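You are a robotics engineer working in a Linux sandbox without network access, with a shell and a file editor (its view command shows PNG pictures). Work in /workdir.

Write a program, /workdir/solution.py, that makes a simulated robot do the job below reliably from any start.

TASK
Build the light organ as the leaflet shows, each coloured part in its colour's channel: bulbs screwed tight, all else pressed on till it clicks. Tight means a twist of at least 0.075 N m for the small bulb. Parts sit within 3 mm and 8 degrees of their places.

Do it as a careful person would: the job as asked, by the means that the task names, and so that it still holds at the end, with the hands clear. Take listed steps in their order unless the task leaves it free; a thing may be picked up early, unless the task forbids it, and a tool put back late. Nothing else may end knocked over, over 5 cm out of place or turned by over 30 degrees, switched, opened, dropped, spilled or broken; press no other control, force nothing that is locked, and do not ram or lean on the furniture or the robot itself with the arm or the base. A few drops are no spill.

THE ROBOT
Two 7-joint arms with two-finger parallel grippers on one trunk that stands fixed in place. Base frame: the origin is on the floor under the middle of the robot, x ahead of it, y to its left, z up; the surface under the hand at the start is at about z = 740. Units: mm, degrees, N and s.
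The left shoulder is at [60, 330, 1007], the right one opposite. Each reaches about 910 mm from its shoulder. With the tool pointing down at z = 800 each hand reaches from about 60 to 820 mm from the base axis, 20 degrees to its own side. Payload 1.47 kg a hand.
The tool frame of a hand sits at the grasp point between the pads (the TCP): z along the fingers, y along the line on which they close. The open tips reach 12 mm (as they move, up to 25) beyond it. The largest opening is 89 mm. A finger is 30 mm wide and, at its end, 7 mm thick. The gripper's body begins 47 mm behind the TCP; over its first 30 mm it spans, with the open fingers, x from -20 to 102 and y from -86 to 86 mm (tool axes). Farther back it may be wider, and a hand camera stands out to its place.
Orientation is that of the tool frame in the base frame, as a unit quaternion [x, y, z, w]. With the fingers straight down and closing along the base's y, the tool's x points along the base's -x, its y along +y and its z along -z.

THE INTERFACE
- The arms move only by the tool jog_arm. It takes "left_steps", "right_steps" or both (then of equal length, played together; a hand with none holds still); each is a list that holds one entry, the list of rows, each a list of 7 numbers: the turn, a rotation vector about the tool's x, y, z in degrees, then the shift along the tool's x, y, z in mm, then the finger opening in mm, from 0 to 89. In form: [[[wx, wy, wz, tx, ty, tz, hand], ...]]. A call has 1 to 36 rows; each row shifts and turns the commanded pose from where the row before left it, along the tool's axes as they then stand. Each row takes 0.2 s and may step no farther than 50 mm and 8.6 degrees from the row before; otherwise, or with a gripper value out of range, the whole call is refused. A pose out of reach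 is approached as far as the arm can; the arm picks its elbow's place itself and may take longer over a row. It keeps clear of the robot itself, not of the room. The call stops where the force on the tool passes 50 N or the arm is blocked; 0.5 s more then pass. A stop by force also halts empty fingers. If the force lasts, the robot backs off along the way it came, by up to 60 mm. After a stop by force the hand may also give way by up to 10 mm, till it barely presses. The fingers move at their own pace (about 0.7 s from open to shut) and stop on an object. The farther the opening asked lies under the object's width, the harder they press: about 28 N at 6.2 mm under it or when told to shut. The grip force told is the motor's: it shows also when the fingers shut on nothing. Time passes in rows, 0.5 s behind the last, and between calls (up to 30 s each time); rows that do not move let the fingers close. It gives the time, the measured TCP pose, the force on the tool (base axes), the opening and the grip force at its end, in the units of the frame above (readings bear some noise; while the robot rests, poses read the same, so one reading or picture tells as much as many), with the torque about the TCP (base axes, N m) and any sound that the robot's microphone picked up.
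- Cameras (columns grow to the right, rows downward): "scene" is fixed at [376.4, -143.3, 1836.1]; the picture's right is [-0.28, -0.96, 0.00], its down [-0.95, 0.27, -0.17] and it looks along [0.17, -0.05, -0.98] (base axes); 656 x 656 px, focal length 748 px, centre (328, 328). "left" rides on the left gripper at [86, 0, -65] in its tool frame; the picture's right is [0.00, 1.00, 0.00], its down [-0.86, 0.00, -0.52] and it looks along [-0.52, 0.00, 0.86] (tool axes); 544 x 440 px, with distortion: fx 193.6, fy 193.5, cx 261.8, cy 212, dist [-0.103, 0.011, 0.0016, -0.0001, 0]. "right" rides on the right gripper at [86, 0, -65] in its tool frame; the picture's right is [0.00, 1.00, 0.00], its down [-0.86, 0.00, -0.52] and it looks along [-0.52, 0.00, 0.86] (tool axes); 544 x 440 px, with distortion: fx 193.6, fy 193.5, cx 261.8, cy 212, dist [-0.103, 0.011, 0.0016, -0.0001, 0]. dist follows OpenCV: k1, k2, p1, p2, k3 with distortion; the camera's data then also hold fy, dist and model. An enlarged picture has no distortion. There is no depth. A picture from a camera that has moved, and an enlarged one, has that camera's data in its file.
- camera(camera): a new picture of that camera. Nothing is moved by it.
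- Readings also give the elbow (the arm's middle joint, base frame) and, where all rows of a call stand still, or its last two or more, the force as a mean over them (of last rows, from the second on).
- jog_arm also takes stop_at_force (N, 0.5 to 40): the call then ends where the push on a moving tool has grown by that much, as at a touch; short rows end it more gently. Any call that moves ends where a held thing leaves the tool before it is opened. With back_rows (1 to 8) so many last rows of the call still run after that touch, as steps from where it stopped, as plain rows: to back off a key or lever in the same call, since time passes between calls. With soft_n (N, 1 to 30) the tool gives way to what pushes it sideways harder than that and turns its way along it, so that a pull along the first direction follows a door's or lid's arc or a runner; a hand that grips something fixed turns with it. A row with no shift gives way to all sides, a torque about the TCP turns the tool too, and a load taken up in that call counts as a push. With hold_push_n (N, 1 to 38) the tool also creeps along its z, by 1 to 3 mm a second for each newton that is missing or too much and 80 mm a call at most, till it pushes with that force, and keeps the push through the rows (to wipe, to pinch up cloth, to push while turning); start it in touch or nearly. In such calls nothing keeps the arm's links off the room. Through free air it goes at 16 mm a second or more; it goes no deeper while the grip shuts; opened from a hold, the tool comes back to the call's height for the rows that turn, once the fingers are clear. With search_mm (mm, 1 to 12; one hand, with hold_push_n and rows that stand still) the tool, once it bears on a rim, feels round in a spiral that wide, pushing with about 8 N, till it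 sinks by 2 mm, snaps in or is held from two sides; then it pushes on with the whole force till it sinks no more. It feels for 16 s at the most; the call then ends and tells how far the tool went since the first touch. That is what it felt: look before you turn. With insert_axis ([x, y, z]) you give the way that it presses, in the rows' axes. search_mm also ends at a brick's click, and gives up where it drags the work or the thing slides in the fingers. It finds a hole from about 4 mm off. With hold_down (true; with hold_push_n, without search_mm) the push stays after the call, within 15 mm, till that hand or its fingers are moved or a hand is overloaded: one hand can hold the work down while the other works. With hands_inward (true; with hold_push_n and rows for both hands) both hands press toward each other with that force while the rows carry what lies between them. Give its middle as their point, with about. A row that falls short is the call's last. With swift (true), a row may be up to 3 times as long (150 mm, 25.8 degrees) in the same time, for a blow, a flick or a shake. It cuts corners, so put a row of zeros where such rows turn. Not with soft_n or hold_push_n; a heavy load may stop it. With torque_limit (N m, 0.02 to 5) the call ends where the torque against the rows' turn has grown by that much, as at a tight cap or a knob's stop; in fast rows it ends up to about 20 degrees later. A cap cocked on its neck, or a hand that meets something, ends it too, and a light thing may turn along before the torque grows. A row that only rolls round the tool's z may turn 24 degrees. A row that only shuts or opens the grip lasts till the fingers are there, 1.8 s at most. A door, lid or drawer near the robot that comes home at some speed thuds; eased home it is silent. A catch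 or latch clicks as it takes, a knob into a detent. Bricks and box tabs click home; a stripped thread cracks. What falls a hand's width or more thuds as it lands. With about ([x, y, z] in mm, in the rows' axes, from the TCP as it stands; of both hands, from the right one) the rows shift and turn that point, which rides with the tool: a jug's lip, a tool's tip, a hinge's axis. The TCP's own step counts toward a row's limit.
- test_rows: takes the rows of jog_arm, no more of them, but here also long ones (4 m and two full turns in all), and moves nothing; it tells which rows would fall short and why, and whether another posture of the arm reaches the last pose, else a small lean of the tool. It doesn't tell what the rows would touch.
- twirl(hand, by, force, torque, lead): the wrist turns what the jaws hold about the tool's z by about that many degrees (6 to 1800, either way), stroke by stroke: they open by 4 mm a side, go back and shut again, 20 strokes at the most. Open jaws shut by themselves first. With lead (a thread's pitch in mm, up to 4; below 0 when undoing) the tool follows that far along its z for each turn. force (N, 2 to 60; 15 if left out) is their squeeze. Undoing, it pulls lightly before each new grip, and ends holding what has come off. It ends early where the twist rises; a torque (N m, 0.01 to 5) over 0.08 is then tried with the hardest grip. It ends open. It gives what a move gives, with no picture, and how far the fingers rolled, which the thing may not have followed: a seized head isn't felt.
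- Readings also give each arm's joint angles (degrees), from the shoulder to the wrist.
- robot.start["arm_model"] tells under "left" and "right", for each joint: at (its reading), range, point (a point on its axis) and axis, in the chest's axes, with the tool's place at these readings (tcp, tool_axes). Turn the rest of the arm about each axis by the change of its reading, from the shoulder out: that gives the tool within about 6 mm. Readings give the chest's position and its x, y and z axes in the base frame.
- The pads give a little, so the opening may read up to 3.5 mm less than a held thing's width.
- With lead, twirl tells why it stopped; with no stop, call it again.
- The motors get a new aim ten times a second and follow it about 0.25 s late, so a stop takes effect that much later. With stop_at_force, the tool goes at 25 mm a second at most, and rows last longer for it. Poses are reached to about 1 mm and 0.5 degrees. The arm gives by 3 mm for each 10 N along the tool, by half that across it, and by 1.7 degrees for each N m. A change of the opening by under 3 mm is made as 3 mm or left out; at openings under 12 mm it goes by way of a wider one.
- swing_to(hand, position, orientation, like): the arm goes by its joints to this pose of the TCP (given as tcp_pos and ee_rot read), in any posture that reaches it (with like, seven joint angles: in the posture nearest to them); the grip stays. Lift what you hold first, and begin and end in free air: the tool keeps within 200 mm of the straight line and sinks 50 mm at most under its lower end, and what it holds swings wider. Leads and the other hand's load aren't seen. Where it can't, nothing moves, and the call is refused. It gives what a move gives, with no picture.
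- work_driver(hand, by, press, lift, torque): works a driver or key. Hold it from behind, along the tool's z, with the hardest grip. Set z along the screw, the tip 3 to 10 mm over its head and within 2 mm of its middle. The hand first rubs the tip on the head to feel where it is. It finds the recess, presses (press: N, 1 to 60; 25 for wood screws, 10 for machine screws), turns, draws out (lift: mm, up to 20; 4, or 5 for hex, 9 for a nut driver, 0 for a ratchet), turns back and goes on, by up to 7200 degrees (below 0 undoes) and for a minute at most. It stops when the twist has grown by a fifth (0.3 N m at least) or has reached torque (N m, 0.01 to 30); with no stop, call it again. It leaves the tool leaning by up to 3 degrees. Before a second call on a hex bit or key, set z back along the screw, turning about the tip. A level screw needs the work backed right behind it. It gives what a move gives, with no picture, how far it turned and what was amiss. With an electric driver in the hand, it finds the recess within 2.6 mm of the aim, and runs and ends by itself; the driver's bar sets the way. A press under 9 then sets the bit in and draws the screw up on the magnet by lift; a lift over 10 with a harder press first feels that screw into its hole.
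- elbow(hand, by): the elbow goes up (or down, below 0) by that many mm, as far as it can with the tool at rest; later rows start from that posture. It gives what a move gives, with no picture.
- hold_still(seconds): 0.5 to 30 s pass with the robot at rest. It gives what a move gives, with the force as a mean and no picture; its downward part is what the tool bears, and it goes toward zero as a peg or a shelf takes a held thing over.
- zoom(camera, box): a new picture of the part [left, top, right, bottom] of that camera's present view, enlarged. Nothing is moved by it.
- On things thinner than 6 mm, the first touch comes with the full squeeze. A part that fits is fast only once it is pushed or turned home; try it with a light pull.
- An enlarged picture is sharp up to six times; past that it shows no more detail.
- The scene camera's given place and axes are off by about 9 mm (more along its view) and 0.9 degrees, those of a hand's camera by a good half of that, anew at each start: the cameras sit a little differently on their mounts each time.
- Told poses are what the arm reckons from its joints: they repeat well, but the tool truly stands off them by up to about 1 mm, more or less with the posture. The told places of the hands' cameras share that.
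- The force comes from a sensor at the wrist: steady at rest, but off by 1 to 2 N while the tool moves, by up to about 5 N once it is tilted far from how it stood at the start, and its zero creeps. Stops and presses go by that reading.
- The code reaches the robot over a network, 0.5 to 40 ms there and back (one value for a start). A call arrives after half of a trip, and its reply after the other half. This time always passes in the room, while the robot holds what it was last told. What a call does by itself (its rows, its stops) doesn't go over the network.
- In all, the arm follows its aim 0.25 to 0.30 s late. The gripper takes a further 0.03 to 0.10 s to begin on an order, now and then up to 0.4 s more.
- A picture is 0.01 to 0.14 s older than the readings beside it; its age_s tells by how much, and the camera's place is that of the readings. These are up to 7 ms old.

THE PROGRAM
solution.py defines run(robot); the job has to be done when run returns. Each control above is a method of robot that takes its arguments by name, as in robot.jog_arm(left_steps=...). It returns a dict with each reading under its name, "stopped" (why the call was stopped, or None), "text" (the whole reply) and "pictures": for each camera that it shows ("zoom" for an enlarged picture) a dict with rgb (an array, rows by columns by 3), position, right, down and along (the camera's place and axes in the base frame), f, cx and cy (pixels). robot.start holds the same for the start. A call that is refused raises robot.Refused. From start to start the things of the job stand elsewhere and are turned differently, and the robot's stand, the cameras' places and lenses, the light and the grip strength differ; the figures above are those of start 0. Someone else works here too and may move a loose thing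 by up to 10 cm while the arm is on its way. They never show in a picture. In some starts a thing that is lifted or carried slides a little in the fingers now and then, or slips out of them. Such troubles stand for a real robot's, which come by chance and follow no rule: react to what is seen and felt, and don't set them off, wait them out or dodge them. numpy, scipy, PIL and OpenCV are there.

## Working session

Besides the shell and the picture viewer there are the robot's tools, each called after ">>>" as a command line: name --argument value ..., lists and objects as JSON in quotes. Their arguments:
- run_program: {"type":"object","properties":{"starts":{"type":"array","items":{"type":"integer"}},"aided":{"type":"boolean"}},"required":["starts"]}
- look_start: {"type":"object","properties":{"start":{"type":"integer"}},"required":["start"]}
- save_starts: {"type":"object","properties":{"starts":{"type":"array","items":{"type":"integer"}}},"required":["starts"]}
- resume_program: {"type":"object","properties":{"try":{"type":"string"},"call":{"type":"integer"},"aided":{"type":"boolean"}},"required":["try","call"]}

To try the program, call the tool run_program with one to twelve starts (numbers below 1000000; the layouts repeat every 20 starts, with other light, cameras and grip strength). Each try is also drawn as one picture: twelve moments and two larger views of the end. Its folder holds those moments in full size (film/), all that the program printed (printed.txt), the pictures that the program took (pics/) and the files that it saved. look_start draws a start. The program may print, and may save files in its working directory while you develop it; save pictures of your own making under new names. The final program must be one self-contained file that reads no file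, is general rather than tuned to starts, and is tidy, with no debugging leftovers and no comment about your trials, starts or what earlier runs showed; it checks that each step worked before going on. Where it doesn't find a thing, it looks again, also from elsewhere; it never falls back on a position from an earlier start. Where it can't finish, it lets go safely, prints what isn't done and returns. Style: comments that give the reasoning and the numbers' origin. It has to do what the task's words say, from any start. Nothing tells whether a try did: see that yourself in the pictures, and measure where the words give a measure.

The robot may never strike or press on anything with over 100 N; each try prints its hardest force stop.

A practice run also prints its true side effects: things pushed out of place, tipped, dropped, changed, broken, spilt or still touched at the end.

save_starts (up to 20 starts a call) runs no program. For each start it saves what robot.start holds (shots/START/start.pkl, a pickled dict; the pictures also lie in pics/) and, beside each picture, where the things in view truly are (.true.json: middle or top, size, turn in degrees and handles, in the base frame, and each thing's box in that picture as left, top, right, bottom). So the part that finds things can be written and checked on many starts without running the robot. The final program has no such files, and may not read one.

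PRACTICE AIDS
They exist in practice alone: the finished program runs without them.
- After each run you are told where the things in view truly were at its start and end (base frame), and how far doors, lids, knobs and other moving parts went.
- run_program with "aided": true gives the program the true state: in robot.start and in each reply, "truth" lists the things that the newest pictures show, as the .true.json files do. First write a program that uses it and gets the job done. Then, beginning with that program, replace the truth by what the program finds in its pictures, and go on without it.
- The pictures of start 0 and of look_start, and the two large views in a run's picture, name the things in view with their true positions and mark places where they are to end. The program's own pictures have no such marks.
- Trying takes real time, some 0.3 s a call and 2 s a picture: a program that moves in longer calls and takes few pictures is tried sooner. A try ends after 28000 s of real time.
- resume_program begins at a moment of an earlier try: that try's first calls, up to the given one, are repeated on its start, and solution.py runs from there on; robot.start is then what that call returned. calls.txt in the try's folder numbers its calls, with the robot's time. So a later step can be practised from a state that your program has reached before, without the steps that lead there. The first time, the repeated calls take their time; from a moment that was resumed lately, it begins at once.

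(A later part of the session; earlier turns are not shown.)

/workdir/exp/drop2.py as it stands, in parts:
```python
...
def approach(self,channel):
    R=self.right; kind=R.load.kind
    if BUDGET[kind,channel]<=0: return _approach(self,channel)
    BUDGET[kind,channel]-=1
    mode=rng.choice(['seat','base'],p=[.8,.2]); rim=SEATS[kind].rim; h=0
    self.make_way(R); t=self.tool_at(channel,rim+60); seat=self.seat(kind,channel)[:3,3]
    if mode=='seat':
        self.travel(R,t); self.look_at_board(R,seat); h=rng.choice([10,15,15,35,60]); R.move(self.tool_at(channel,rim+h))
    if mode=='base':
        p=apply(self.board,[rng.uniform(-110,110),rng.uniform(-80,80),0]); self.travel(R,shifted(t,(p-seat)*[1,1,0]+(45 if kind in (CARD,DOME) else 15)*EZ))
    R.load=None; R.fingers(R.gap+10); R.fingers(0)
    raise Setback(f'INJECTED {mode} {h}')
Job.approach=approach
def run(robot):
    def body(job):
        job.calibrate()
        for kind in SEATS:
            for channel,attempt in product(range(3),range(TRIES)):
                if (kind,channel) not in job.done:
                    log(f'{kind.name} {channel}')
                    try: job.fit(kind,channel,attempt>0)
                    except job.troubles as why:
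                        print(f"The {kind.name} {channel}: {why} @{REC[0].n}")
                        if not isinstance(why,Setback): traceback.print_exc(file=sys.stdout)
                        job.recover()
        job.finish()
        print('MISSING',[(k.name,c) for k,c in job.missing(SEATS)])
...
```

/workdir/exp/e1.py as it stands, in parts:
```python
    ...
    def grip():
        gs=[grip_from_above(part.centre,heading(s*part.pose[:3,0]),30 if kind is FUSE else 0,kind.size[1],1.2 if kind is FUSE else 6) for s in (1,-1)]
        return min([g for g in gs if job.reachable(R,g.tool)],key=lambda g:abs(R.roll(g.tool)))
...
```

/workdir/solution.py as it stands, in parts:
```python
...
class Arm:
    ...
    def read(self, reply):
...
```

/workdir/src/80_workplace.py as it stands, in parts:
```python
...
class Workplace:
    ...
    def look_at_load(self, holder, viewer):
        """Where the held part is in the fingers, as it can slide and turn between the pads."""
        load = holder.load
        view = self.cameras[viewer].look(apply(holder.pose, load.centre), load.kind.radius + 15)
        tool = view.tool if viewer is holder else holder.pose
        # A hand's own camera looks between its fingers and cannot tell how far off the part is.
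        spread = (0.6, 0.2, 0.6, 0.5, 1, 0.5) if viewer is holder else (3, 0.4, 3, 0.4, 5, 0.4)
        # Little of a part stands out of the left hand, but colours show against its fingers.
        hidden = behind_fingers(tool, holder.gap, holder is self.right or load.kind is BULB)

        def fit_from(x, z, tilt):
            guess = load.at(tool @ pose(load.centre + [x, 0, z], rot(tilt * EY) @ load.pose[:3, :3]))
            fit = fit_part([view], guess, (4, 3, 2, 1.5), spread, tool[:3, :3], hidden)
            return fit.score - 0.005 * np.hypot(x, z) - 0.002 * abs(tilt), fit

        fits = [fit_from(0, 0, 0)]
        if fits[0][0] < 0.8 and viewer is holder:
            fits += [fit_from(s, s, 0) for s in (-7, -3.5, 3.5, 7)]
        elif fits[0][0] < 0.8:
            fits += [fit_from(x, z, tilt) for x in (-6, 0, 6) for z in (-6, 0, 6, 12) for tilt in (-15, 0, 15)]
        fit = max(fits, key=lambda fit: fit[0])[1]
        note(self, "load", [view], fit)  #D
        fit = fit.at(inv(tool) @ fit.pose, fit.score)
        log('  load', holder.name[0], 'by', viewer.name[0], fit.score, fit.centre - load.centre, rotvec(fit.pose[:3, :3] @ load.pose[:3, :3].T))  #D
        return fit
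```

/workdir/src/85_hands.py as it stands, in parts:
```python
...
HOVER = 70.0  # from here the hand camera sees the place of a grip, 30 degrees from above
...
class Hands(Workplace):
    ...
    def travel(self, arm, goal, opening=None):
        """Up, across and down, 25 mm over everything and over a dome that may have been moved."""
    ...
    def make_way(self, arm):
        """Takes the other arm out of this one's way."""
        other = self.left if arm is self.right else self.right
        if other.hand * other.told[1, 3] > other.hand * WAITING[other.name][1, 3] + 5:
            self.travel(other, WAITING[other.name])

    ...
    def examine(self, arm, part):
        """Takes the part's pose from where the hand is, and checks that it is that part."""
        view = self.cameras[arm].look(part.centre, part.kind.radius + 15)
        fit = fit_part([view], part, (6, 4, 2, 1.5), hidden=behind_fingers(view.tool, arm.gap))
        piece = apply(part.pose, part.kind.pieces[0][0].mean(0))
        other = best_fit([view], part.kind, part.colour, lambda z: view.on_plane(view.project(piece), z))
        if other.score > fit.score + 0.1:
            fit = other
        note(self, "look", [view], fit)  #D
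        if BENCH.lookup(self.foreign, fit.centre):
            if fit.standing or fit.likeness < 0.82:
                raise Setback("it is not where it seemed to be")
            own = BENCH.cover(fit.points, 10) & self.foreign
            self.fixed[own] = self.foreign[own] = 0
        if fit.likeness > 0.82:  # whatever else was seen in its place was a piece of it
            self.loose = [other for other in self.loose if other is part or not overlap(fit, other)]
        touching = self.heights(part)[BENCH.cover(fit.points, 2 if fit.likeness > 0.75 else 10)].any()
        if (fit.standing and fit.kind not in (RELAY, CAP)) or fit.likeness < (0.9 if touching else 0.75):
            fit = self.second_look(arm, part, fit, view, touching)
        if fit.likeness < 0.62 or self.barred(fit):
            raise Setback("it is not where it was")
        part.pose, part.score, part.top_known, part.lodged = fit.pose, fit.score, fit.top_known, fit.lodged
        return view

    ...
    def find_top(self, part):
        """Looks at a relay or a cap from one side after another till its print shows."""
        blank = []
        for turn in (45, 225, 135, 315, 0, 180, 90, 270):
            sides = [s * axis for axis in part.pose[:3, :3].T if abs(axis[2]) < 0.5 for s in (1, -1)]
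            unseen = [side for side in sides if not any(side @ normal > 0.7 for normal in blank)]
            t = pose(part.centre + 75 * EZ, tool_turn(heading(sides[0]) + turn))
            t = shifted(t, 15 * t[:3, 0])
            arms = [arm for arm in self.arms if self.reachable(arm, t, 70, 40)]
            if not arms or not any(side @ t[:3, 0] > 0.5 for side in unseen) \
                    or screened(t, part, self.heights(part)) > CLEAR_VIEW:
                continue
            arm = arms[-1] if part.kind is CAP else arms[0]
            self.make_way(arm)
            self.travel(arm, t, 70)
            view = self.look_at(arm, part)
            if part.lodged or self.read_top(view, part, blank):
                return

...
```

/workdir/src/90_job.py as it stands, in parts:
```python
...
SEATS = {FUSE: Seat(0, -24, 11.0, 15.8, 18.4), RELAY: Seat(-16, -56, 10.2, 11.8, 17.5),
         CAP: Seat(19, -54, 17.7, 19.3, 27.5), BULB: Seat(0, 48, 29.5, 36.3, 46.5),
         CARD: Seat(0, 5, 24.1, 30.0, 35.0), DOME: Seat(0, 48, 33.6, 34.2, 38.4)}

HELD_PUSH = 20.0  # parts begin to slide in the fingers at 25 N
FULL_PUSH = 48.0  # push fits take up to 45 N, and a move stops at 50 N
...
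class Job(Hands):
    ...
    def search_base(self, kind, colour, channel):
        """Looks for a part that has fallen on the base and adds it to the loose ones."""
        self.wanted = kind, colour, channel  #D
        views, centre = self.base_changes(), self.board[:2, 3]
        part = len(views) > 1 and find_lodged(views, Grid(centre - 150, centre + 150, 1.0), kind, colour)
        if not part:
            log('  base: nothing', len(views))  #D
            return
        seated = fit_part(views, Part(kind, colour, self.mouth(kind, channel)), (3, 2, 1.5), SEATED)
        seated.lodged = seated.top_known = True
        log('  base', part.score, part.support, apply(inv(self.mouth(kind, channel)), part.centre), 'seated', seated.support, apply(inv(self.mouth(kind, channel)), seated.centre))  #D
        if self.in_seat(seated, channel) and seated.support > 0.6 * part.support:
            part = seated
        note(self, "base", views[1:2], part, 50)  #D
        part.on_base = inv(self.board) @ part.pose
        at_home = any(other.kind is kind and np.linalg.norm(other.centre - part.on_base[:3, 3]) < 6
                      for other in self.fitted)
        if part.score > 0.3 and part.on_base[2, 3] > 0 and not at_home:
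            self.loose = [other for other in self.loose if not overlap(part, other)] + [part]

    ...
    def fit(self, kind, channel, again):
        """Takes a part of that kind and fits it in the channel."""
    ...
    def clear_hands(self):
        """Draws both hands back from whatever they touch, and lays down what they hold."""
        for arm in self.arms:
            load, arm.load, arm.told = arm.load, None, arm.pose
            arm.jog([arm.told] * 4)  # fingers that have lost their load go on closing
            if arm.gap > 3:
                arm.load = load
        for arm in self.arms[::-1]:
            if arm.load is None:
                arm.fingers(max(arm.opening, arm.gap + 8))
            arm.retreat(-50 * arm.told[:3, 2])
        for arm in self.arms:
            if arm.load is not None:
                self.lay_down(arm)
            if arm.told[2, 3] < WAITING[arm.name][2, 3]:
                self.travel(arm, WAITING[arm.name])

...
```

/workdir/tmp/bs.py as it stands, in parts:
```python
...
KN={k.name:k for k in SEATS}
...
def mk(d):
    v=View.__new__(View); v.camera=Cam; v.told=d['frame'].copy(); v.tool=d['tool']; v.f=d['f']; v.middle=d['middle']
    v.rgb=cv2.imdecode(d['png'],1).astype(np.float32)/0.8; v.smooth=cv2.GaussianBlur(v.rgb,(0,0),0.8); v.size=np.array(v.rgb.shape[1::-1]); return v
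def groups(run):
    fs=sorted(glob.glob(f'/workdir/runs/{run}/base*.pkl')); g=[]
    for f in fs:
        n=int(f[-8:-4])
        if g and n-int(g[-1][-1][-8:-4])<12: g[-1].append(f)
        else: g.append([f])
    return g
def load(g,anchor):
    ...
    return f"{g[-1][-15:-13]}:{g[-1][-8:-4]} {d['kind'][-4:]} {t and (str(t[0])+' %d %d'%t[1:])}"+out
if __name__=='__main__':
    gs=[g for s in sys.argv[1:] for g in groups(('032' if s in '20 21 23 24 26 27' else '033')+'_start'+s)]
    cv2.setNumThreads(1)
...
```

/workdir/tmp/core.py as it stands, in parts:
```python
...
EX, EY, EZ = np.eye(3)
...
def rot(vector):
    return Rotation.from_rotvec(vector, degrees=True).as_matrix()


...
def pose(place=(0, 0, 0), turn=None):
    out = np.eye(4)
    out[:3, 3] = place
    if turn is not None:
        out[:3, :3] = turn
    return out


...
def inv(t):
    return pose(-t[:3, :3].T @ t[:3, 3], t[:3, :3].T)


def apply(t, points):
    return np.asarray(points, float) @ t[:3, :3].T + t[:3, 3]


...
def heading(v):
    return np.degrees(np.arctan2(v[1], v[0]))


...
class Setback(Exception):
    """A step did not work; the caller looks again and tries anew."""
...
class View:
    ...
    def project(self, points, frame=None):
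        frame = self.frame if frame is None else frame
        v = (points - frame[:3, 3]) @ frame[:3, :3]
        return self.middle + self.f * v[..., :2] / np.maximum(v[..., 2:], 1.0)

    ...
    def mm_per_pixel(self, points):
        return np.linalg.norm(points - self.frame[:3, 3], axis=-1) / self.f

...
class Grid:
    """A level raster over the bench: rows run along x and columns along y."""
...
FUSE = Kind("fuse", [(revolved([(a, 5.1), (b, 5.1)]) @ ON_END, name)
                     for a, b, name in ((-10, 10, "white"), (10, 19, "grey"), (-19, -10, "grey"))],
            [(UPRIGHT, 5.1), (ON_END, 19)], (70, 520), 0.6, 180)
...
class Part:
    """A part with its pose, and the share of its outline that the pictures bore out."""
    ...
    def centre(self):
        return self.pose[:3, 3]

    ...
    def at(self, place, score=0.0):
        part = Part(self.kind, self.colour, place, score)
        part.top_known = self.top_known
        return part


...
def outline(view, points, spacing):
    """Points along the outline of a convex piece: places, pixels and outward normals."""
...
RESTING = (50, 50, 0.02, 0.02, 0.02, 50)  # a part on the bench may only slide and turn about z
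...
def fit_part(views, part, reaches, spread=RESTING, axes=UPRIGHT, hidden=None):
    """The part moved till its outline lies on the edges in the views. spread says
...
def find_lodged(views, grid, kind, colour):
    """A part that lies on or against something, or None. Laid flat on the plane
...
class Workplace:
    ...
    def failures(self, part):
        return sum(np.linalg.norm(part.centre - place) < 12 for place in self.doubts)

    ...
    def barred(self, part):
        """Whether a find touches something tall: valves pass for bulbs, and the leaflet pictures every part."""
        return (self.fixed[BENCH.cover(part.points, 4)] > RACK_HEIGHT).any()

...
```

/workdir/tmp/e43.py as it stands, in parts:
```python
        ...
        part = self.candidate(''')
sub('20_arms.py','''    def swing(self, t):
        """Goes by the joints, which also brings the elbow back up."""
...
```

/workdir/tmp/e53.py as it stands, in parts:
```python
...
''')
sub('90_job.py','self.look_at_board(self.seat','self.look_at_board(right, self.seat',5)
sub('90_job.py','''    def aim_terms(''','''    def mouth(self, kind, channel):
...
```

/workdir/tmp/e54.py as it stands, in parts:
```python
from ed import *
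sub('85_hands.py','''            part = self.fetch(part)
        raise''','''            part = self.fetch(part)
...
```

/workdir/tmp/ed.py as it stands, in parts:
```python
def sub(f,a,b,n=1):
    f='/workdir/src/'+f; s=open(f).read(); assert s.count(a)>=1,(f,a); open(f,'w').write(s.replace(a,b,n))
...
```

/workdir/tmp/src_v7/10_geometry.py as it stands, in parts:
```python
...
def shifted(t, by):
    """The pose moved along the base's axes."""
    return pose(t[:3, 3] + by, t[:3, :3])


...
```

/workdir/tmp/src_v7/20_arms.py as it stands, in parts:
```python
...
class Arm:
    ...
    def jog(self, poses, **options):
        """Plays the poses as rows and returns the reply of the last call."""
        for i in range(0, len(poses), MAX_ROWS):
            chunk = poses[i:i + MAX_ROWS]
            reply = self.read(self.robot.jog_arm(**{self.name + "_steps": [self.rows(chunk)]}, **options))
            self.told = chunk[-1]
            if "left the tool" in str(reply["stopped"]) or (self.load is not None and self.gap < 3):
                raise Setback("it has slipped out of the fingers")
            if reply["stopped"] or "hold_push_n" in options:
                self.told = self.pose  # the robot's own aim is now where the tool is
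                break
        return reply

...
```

View /workdir/tmp/a.png

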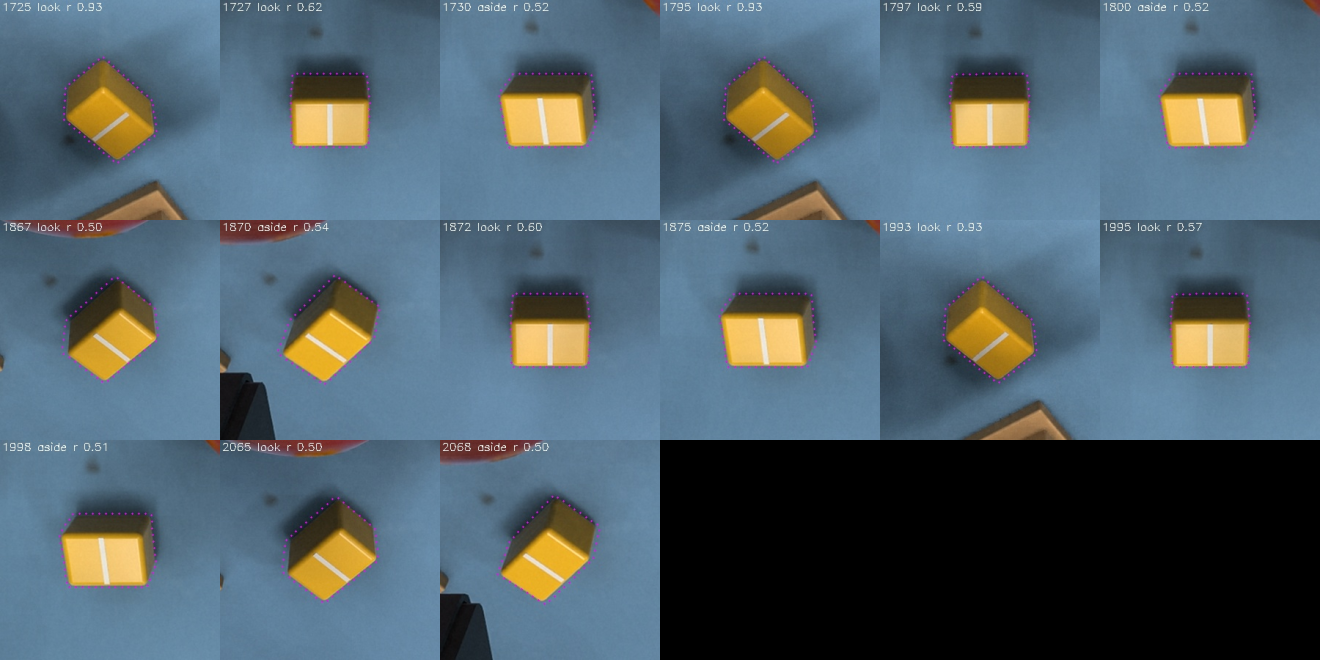

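```bash
cd /workdir && cat > tmp/e55.py <<'E'
from ed import *
sub('85_hands.py','''        if fit.likeness < 0.62 or self.barred(fit):
            raise Setback("it is not where it was")
''','''        # Deep shade can hide half of the outline. Less will do for a part that was clear
        # from another side and has not moved, or that is still the best find after a failure.
        if part.likeness > 0.82 and fit.likeness > 0.45 and np.linalg.norm(fit.centre - part.centre) < 4:
            fit.score = max(fit.score, part.score)
        if fit.likeness < 0.66 - 0.04 * np.clip(self.failures(part), 1, 4) or self.barred(fit):
            raise Setback("it is not where it was")
''')
sub('20_arms.py','''            if "left the tool" in str(reply["stopped"]) or (self.load is not None and self.gap < 3):
''','''            if self.load is not None and ("left the tool" in str(reply["stopped"]) or self.gap < 3):
''')
sub('90_job.py','''            arm.jog([arm.told] * 4)  # fingers that have lost their load go on closing
''','''            for _ in range(8):  # fingers that are losing their load go on closing
                if not arm.jog([arm.told] * 4)["stopped"]:
                    break
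''')
E
(cd tmp && python3 e55.py); python3 build.py exp/h.py exp/drop2.py; cat > tmp/bf.py <<'E'
from bs import *
def one(a):
    s,n=a.split(':'); g=[g for g in groups(('032' if s in '20 21 23 24 26 27' else '033')+'_start'+s) if int(g[-1][-8:-4])==int(n)][0]
    d,views=load(g,1); own=d['own']; kind=KN[d['kind']]
    part=find_lodged(views,Grid(own[:2,3]-150,own[:2,3]+150,1.0),kind,d['colour'])
    t=d['truth']; t=t['things'] if isinstance(t,dict) else t
    b=[x for x in t if 'base' in x['name']][0]; yaw=min((b['yaw'],b['yaw']+180),key=lambda y:abs((y-heading(own[:3,0])+180)%360-180))
    B=pose([*b['centre'][:2],762],rot(yaw*EZ)); rel=inv(own)@part.pose
    x=min([x for x in t if 'fuse' in x['name']],key=lambda x:np.linalg.norm(apply(inv(B),np.array(x['centre']))-rel[:3,3]))
    def sh(p): r=inv(own)@p.pose; return f"{r[:3,3]} yaw {(heading(r[:3,0])+90)%180-90:.0f} tilt {np.degrees(np.arcsin(abs(r[2,0]))):.0f} s {p.support:.0f}"
    z=own[2,3]+5.1
    flat=max((fit_part(views,Part(kind,None,pose(np.r_[part.centre[:2],z],rot(y*EZ))),(5,3,2,1.5),RESTING) for y in range(0,180,20)),key=lambda p:p.support)
    ims=[]
    for v,f in zip(views,g):
        raw=mk(pickle.load(open(f,'rb'))['view']); p=v.project(part.centre); k=32/v.mm_per_pixel(part.centre)
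        u=np.linspace(-k,k,200); P=(np.stack(np.meshgrid(u,u),-1)+p).astype(np.float32); im=cv2.remap(raw.rgb,P[...,0],P[...,1],cv2.INTER_CUBIC)
        for pts,_ in kind.pieces:
            for q in (outline(v,apply(part.pose,pts),2.5)[1]-p+k)/(2*k)*199: cv2.circle(im,(int(round(q[0])),int(round(q[1]))),1,(255,0,255),-1)
        ims.append(im)
    return f"{a} true {apply(inv(B),np.array(x['centre']))} yaw {(x['yaw']-yaw+90)%180-90} h {x['foot_top_z'][1]-x['foot_top_z'][0]} | {sh(part)} | {sh(flat)}",np.hstack(ims)
if __name__=='__main__':
    cv2.setNumThreads(1); R=Pool(2).map(one,sys.argv[1:])
    for r,_ in R: print(re.sub(r' +',' ',r).replace('[ ','['))
    ims=[i for _,i in R]; cv2.imwrite('/workdir/tmp/a.png',np.clip(np.vstack([np.hstack(ims[i:i+2]) for i in range(0,len(ims),2)]),0,255).astype(np.uint8)[...,::-1])
E
cd tmp; OMP_NUM_THREADS=1 python3 bf.py 28:418 28:631 29:355 29:430 29:757 31:149 31:559 31:631 31:1086 23:436
```

```text
28:418 true [-91. -74. 5.] yaw 0.0 h 12.0 | [-91.1 -73.7 6.7] yaw 10 tilt 31 s 69 | [-91.3 -74.1 5.1] yaw -2 tilt 0 s 39
28:631 true [-87. -74. 5.] yaw -11.0 h 14.0 | [-87.5 -73.2 8.2] yaw -6 tilt 13 s 88 | [-87.9 -74.2 5.1] yaw -12 tilt 0 s 59
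29:355 true [0.2 -25.7 17. ] yaw -5.0 h 16.0 | [-0.8 -25.1 21.6] yaw -6 tilt 17 s 53 | [-1.3 -26.5 5.1] yaw -5 tilt 0 s -30
29:430 true [0.4 -24.7 15. ] yaw 0.0 h 16.0 | [-0.3 -23.8 18.5] yaw -1 tilt 18 s 93 | [-1. -24.8 5.1] yaw -0 tilt 0 s 26
29:757 true [-5.4 -36.7 5. ] yaw -3.0 h 14.0 | [-5.5 -37.1 8.2] yaw 2 tilt 23 s 89 | [-4.8 -37.6 5.1] yaw -2 tilt 0 s 47
31:149 true [85. -10. 5.] yaw 7.0 h 10.0 | [85.8 -11.4 7.4] yaw 5 tilt 20 s 136 | [86. -11.6 5.1] yaw 7 tilt 0 s 80
31:559 true [1. -23. 17.] yaw 3.0 h 14.0 | [-0. -23. 21.3] yaw 5 tilt 35 s 71 | [0.3 -24.4 5.1] yaw 2 tilt 0 s 7
31:631 true [0. -24. 15.] yaw 0.0 h 11.0 | [0.9 -24. 17.2] yaw 3 tilt 22 s 68 | [1. -25.1 5.1] yaw -0 tilt 0 s 47
31:1086 true [44.8 -71.8 5. ] yaw 1.0 h 14.0 | [44. -71.6 8.6] yaw -4 tilt 20 s 52 | [44.3 -72.6 5.1] yaw 0 tilt 0 s 19
23:436 true [-88. -38. 5.] yaw 1.0 h 14.0 | [-87.2 -38.4 6.7] yaw -1 tilt 6 s 51 | [-87.5 -38.7 5.1] yaw 1 tilt 0 s 40
```

View /workdir/tmp/a.png

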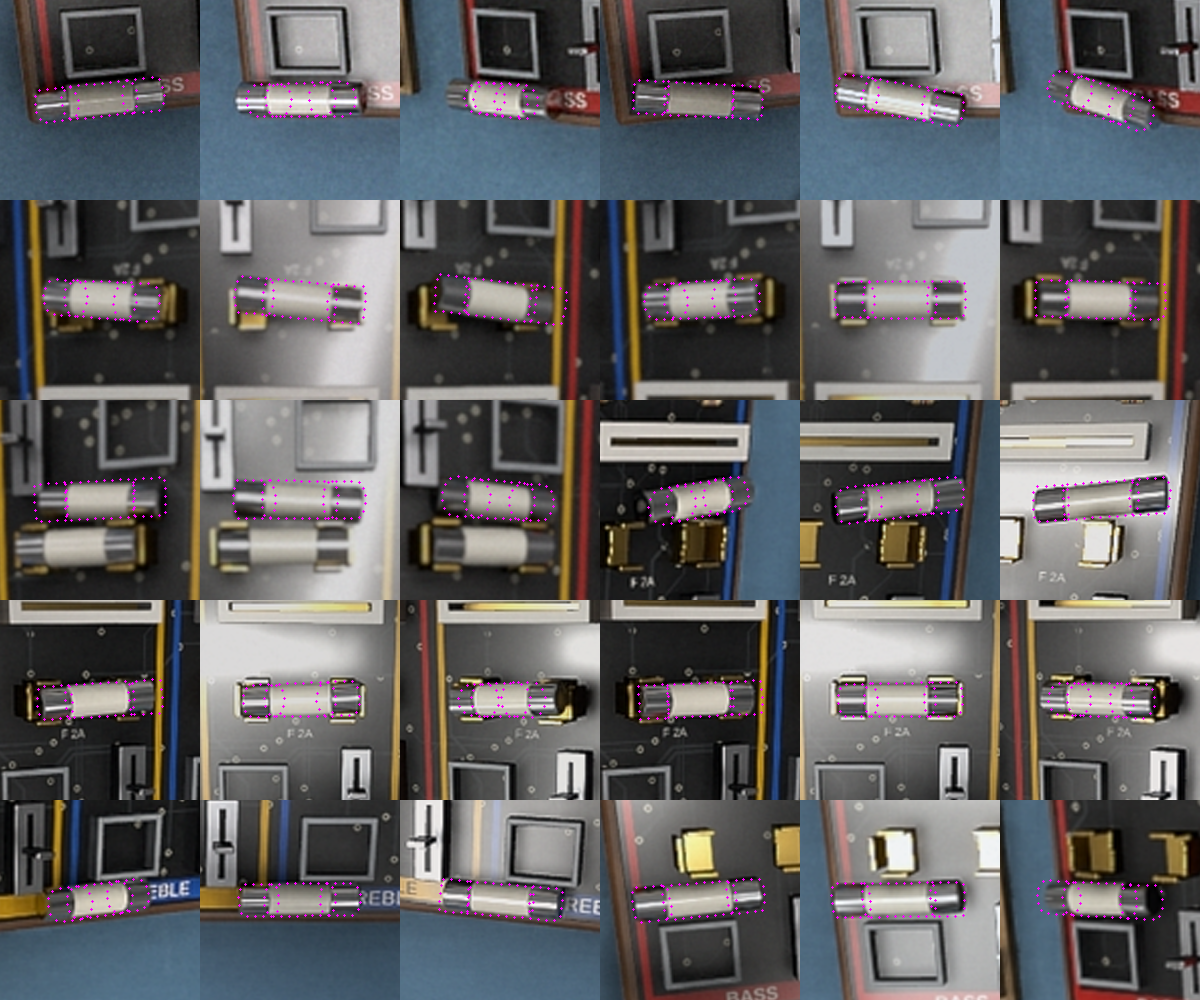

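```bash
cd /workdir && cat > tmp/e56.py <<'E'
from ed import *
sub('90_job.py','''        seated = fit_part(views, Part(kind, colour, self.mouth''','''        if kind is FUSE and part.centre[2] > self.board[2, 3]:
            # Its shiny ends falsify height and tilt. It lies level, on the board or on a holder.
            height = SEATS[FUSE].mouth if part.centre[2] > self.board[2, 3] + 12 else FUSE.size[2] / 2
            flat = pose(np.r_[part.centre[:2], self.board[2, 3] + height], rot(heading(part.pose[:3, 0]) * EZ))
            part.pose = fit_part(views, part.at(flat), (3, 2, 1.5)).pose
        seated = fit_part(views, Part(kind, colour, self.mouth''')
E
(cd tmp && python3 e56.py); sed -e 's/^BUDGET=.*/BUDGET={(k,c):2*int(k is FUSE) for k in SEATS for c in range(3)}/' -e 's/p=\[.8,.2\]/p=[.65,.35]/' -e 's/^TRIES=6/TRIES=9/' -e 's/for kind in SEATS:/for kind in [FUSE]:/' exp/drop2.py > exp/drop3.py; python3 build.py exp/h.py exp/drop3.py
```

```text
(no output)
```

>>> run_program --starts '[28,29,31,23]' --aided true

```text
start 28: the program ran to its end; ended at 1753 s after 1166 calls; force stops 1, the hardest at 50 N; side effects: none; picture: runs/034_start28/film.png
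truly, at the start (base frame, mm): light organ base middle [578.0, -240.0, 761.0], turned -90.0 degrees; red filter card middle [440.0, -205.0, 745.0], turned -39.0 degrees; cartridge fuse middle [416.0, -71.0, 745.0], turned 118.0 degrees; lamp relay middle [585.0, -1.0, 748.0], turned 77.0 degrees; red fader cap middle [446.0, -378.0, 747.0], turned -95.0 degrees; small bulb middle [745.0, -110.0, 753.0], turned -3.0 degrees; red lamp dome middle [684.0, -582.0, 765.0], turned 74.0 degrees; yellow filter card middle [461.0, -309.0, 745.0], turned 53.0 degrees; cartridge fuse middle [513.0, 36.0, 745.0], turned 73.0 degrees; lamp relay middle [731.0, -315.0, 748.0], turned -116.0 degrees; yellow fader cap middle [343.0, -346.0, 747.0], turned -115.0 degrees; small bulb middle [775.0, 51.0, 753.0], turned -20.0 degrees; yellow lamp dome middle [723.0, -465.0, 765.0], turned 145.0 degrees; blue filter card middle [770.0, -245.0, 745.0], turned 51.0 degrees; cartridge fuse middle [362.0, -178.0, 745.0], turned 166.0 degrees; lamp relay middle [736.0, -171.0, 748.0], turned 18.0 degrees
truly, at the end (base frame, mm): light organ base middle [579.0, -239.0, 761.0], turned -91.0 degrees; red filter card middle [440.0, -205.0, 745.0], turned -39.0 degrees; cartridge fuse middle [554.0, -311.0, 773.0], turned 89.0 degrees; lamp relay middle [585.0, -1.0, 748.0], turned 77.0 degrees; red fader cap middle [446.0, -378.0, 747.0], turned -95.0 degrees; small bulb middle [745.0, -110.0, 753.0], turned -3.0 degrees; red lamp dome middle [684.0, -582.0, 765.0], turned 74.0 degrees; yellow filter card middle [461.0, -309.0, 745.0], turned 53.0 degrees; cartridge fuse middle [555.0, -239.0, 773.0], turned 89.0 degrees; lamp relay middle [731.0, -315.0, 748.0], turned -116.0 degrees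; yellow fader cap middle [343.0, -346.0, 747.0], turned -115.0 degrees; small bulb middle [775.0, 51.0, 753.0], turned -20.0 degrees; yellow lamp dome middle [723.0, -465.0, 765.0], turned 145.0 degrees; blue filter card middle [770.0, -245.0, 745.0], turned 51.0 degrees; cartridge fuse middle [556.0, -168.0, 773.0], turned -91.0 degrees; lamp relay middle [736.0, -171.0, 748.0], turned 18.0 degrees

start 29: the program ran to its end; ended at 2348 s after 1474 calls; force stops 1, the hardest at 50 N; side effects: none; picture: runs/034_start29/film.png
truly, at the start (base frame, mm): light organ base middle [439.0, -244.0, 761.0], turned -167.0 degrees; red filter card middle [680.0, -148.0, 745.0], turned 177.0 degrees; cartridge fuse middle [488.0, 115.0, 745.0], turned 67.0 degrees; lamp relay middle [422.0, -8.0, 748.0], turned -178.0 degrees; red fader cap middle [632.0, -290.0, 747.0], turned -33.0 degrees; small bulb middle [665.0, 106.0, 753.0], turned 95.0 degrees; red lamp dome middle [712.0, -539.0, 765.0], turned 146.0 degrees; yellow filter card middle [706.0, -363.0, 745.0], turned -150.0 degrees; cartridge fuse middle [361.0, -87.0, 745.0], turned -28.0 degrees; lamp relay middle [716.0, -6.0, 748.0], turned 110.0 degrees; yellow fader cap middle [441.0, -382.0, 747.0], turned 39.0 degrees; small bulb middle [426.0, -68.0, 753.0], turned -171.0 degrees; yellow lamp dome middle [812.0, -508.0, 765.0], turned 75.0 degrees; blue filter card middle [730.0, -283.0, 745.0], turned 59.0 degrees; cartridge fuse middle [590.0, 46.0, 745.0], turned -38.0 degrees; lamp relay middle [735.0, -63.0, 748.0], turned -145.0 degrees
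truly, at the end (base frame, mm): light organ base middle [436.0, -244.0, 761.0], turned -166.0 degrees; red filter card middle [680.0, -148.0, 745.0], turned 177.0 degrees; cartridge fuse middle [501.0, -203.0, 774.0], turned -166.0 degrees; lamp relay middle [422.0, -8.0, 748.0], turned -178.0 degrees; red fader cap middle [632.0, -290.0, 747.0], turned -33.0 degrees; small bulb middle [665.0, 106.0, 753.0], turned 95.0 degrees; red lamp dome middle [712.0, -539.0, 765.0], turned 146.0 degrees; yellow filter card middle [706.0, -363.0, 745.0], turned -150.0 degrees; cartridge fuse middle [387.0, -247.0, 767.0], turned 25.0 degrees; lamp relay middle [716.0, -6.0, 748.0], turned 110.0 degrees; yellow fader cap middle [441.0, -382.0, 747.0], turned 39.0 degrees; small bulb middle [426.0, -68.0, 753.0], turned -171.0 degrees; yellow lamp dome middle [812.0, -508.0, 765.0], turned 75.0 degrees; blue filter card middle [730.0, -283.0, 745.0], turned 59.0 degrees; cartridge fuse middle [430.0, -220.0, 774.0], turned 14.0 degrees; lamp relay middle [735.0, -63.0, 748.0], turned -145.0 degrees

start 31: the program ran to its end; ended at 1676 s after 1127 calls; force stops 0; side effects: none; picture: runs/034_start31/film.png
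truly, at the start (base frame, mm): light organ base middle [602.0, -233.0, 761.0], turned -90.0 degrees; red filter card middle [332.0, -374.0, 745.0], turned -150.0 degrees; cartridge fuse middle [738.0, -28.0, 745.0], turned -6.0 degrees; lamp relay middle [360.0, 84.0, 748.0], turned -97.0 degrees; red fader cap middle [733.0, -311.0, 747.0], turned -43.0 degrees; small bulb middle [715.0, 39.0, 753.0], turned 81.0 degrees; red lamp dome middle [430.0, -289.0, 765.0], turned -153.0 degrees; yellow filter card middle [661.0, -424.0, 745.0], turned -91.0 degrees; cartridge fuse middle [445.0, 28.0, 745.0], turned -67.0 degrees; lamp relay middle [532.0, 3.0, 748.0], turned 10.0 degrees; yellow fader cap middle [471.0, -385.0, 747.0], turned -79.0 degrees; small bulb middle [765.0, -122.0, 753.0], turned -74.0 degrees; yellow lamp dome middle [738.0, -450.0, 765.0], turned 125.0 degrees; blue filter card middle [526.0, -591.0, 745.0], turned -69.0 degrees; cartridge fuse middle [440.0, -78.0, 745.0], turned -132.0 degrees; lamp relay middle [777.0, -216.0, 748.0], turned -29.0 degrees
truly, at the end (base frame, mm): light organ base middle [602.0, -233.0, 761.0], turned -89.0 degrees; red filter card middle [332.0, -374.0, 745.0], turned -150.0 degrees; cartridge fuse middle [578.0, -234.0, 773.0], turned -89.0 degrees; lamp relay middle [360.0, 84.0, 748.0], turned -97.0 degrees; red fader cap middle [733.0, -311.0, 747.0], turned -43.0 degrees; small bulb middle [715.0, 39.0, 753.0], turned 81.0 degrees; red lamp dome middle [430.0, -289.0, 765.0], turned -153.0 degrees; yellow filter card middle [661.0, -424.0, 745.0], turned -91.0 degrees; cartridge fuse middle [577.0, -161.0, 773.0], turned -89.0 degrees; lamp relay middle [532.0, 3.0, 748.0], turned 10.0 degrees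; yellow fader cap middle [471.0, -385.0, 747.0], turned -79.0 degrees; small bulb middle [765.0, -122.0, 753.0], turned -74.0 degrees; yellow lamp dome middle [738.0, -450.0, 765.0], turned 125.0 degrees; blue filter card middle [526.0, -591.0, 745.0], turned -69.0 degrees; cartridge fuse middle [579.0, -305.0, 773.0], turned -89.0 degrees; lamp relay middle [777.0, -216.0, 748.0], turned -29.0 degrees

start 23: the program ran to its end; ended at 2185 s after 1493 calls; force stops 1, the hardest at 50 N; side effects: none; picture: runs/034_start23/film.png
truly, at the start (base frame, mm): light organ base middle [578.0, -240.0, 761.0], turned -90.0 degrees; red filter card middle [740.0, -299.0, 745.0], turned -118.0 degrees; cartridge fuse middle [709.0, -229.0, 745.0], turned 139.0 degrees; lamp relay middle [487.0, 91.0, 748.0], turned -28.0 degrees; red fader cap middle [870.0, -506.0, 747.0], turned 43.0 degrees; small bulb middle [392.0, -190.0, 753.0], turned -114.0 degrees; red lamp dome middle [703.0, -423.0, 765.0], turned -101.0 degrees; yellow filter card middle [682.0, -510.0, 745.0], turned 109.0 degrees; cartridge fuse middle [567.0, 57.0, 745.0], turned 10.0 degrees; lamp relay middle [341.0, -143.0, 748.0], turned 67.0 degrees; yellow fader cap middle [774.0, -484.0, 747.0], turned -34.0 degrees; small bulb middle [424.0, -104.0, 753.0], turned 33.0 degrees; yellow lamp dome middle [582.0, -588.0, 765.0], turned 67.0 degrees; blue filter card middle [453.0, -440.0, 745.0], turned 124.0 degrees; cartridge fuse middle [453.0, -303.0, 745.0], turned -89.0 degrees; lamp relay middle [519.0, 2.0, 748.0], turned 90.0 degrees
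truly, at the end (base frame, mm): light organ base middle [579.0, -243.0, 761.0], turned -90.0 degrees; red filter card middle [741.0, -299.0, 745.0], turned -117.0 degrees; cartridge fuse middle [555.0, -243.0, 773.0], turned 90.0 degrees; lamp relay middle [487.0, 91.0, 748.0], turned -28.0 degrees; red fader cap middle [870.0, -506.0, 747.0], turned 43.0 degrees; small bulb middle [392.0, -190.0, 753.0], turned -114.0 degrees; red lamp dome middle [703.0, -423.0, 765.0], turned -101.0 degrees; yellow filter card middle [682.0, -510.0, 745.0], turned 109.0 degrees; cartridge fuse middle [541.0, -295.0, 767.0], turned -91.0 degrees; lamp relay middle [341.0, -143.0, 748.0], turned 67.0 degrees; yellow fader cap middle [774.0, -484.0, 747.0], turned -34.0 degrees; small bulb middle [424.0, -104.0, 753.0], turned 33.0 degrees; yellow lamp dome middle [582.0, -588.0, 765.0], turned 67.0 degrees; blue filter card middle [453.0, -440.0, 745.0], turned 124.0 degrees; cartridge fuse middle [554.0, -172.0, 773.0], turned -90.0 degrees; lamp relay middle [519.0, 2.0, 748.0], turned 90.0 degrees
```

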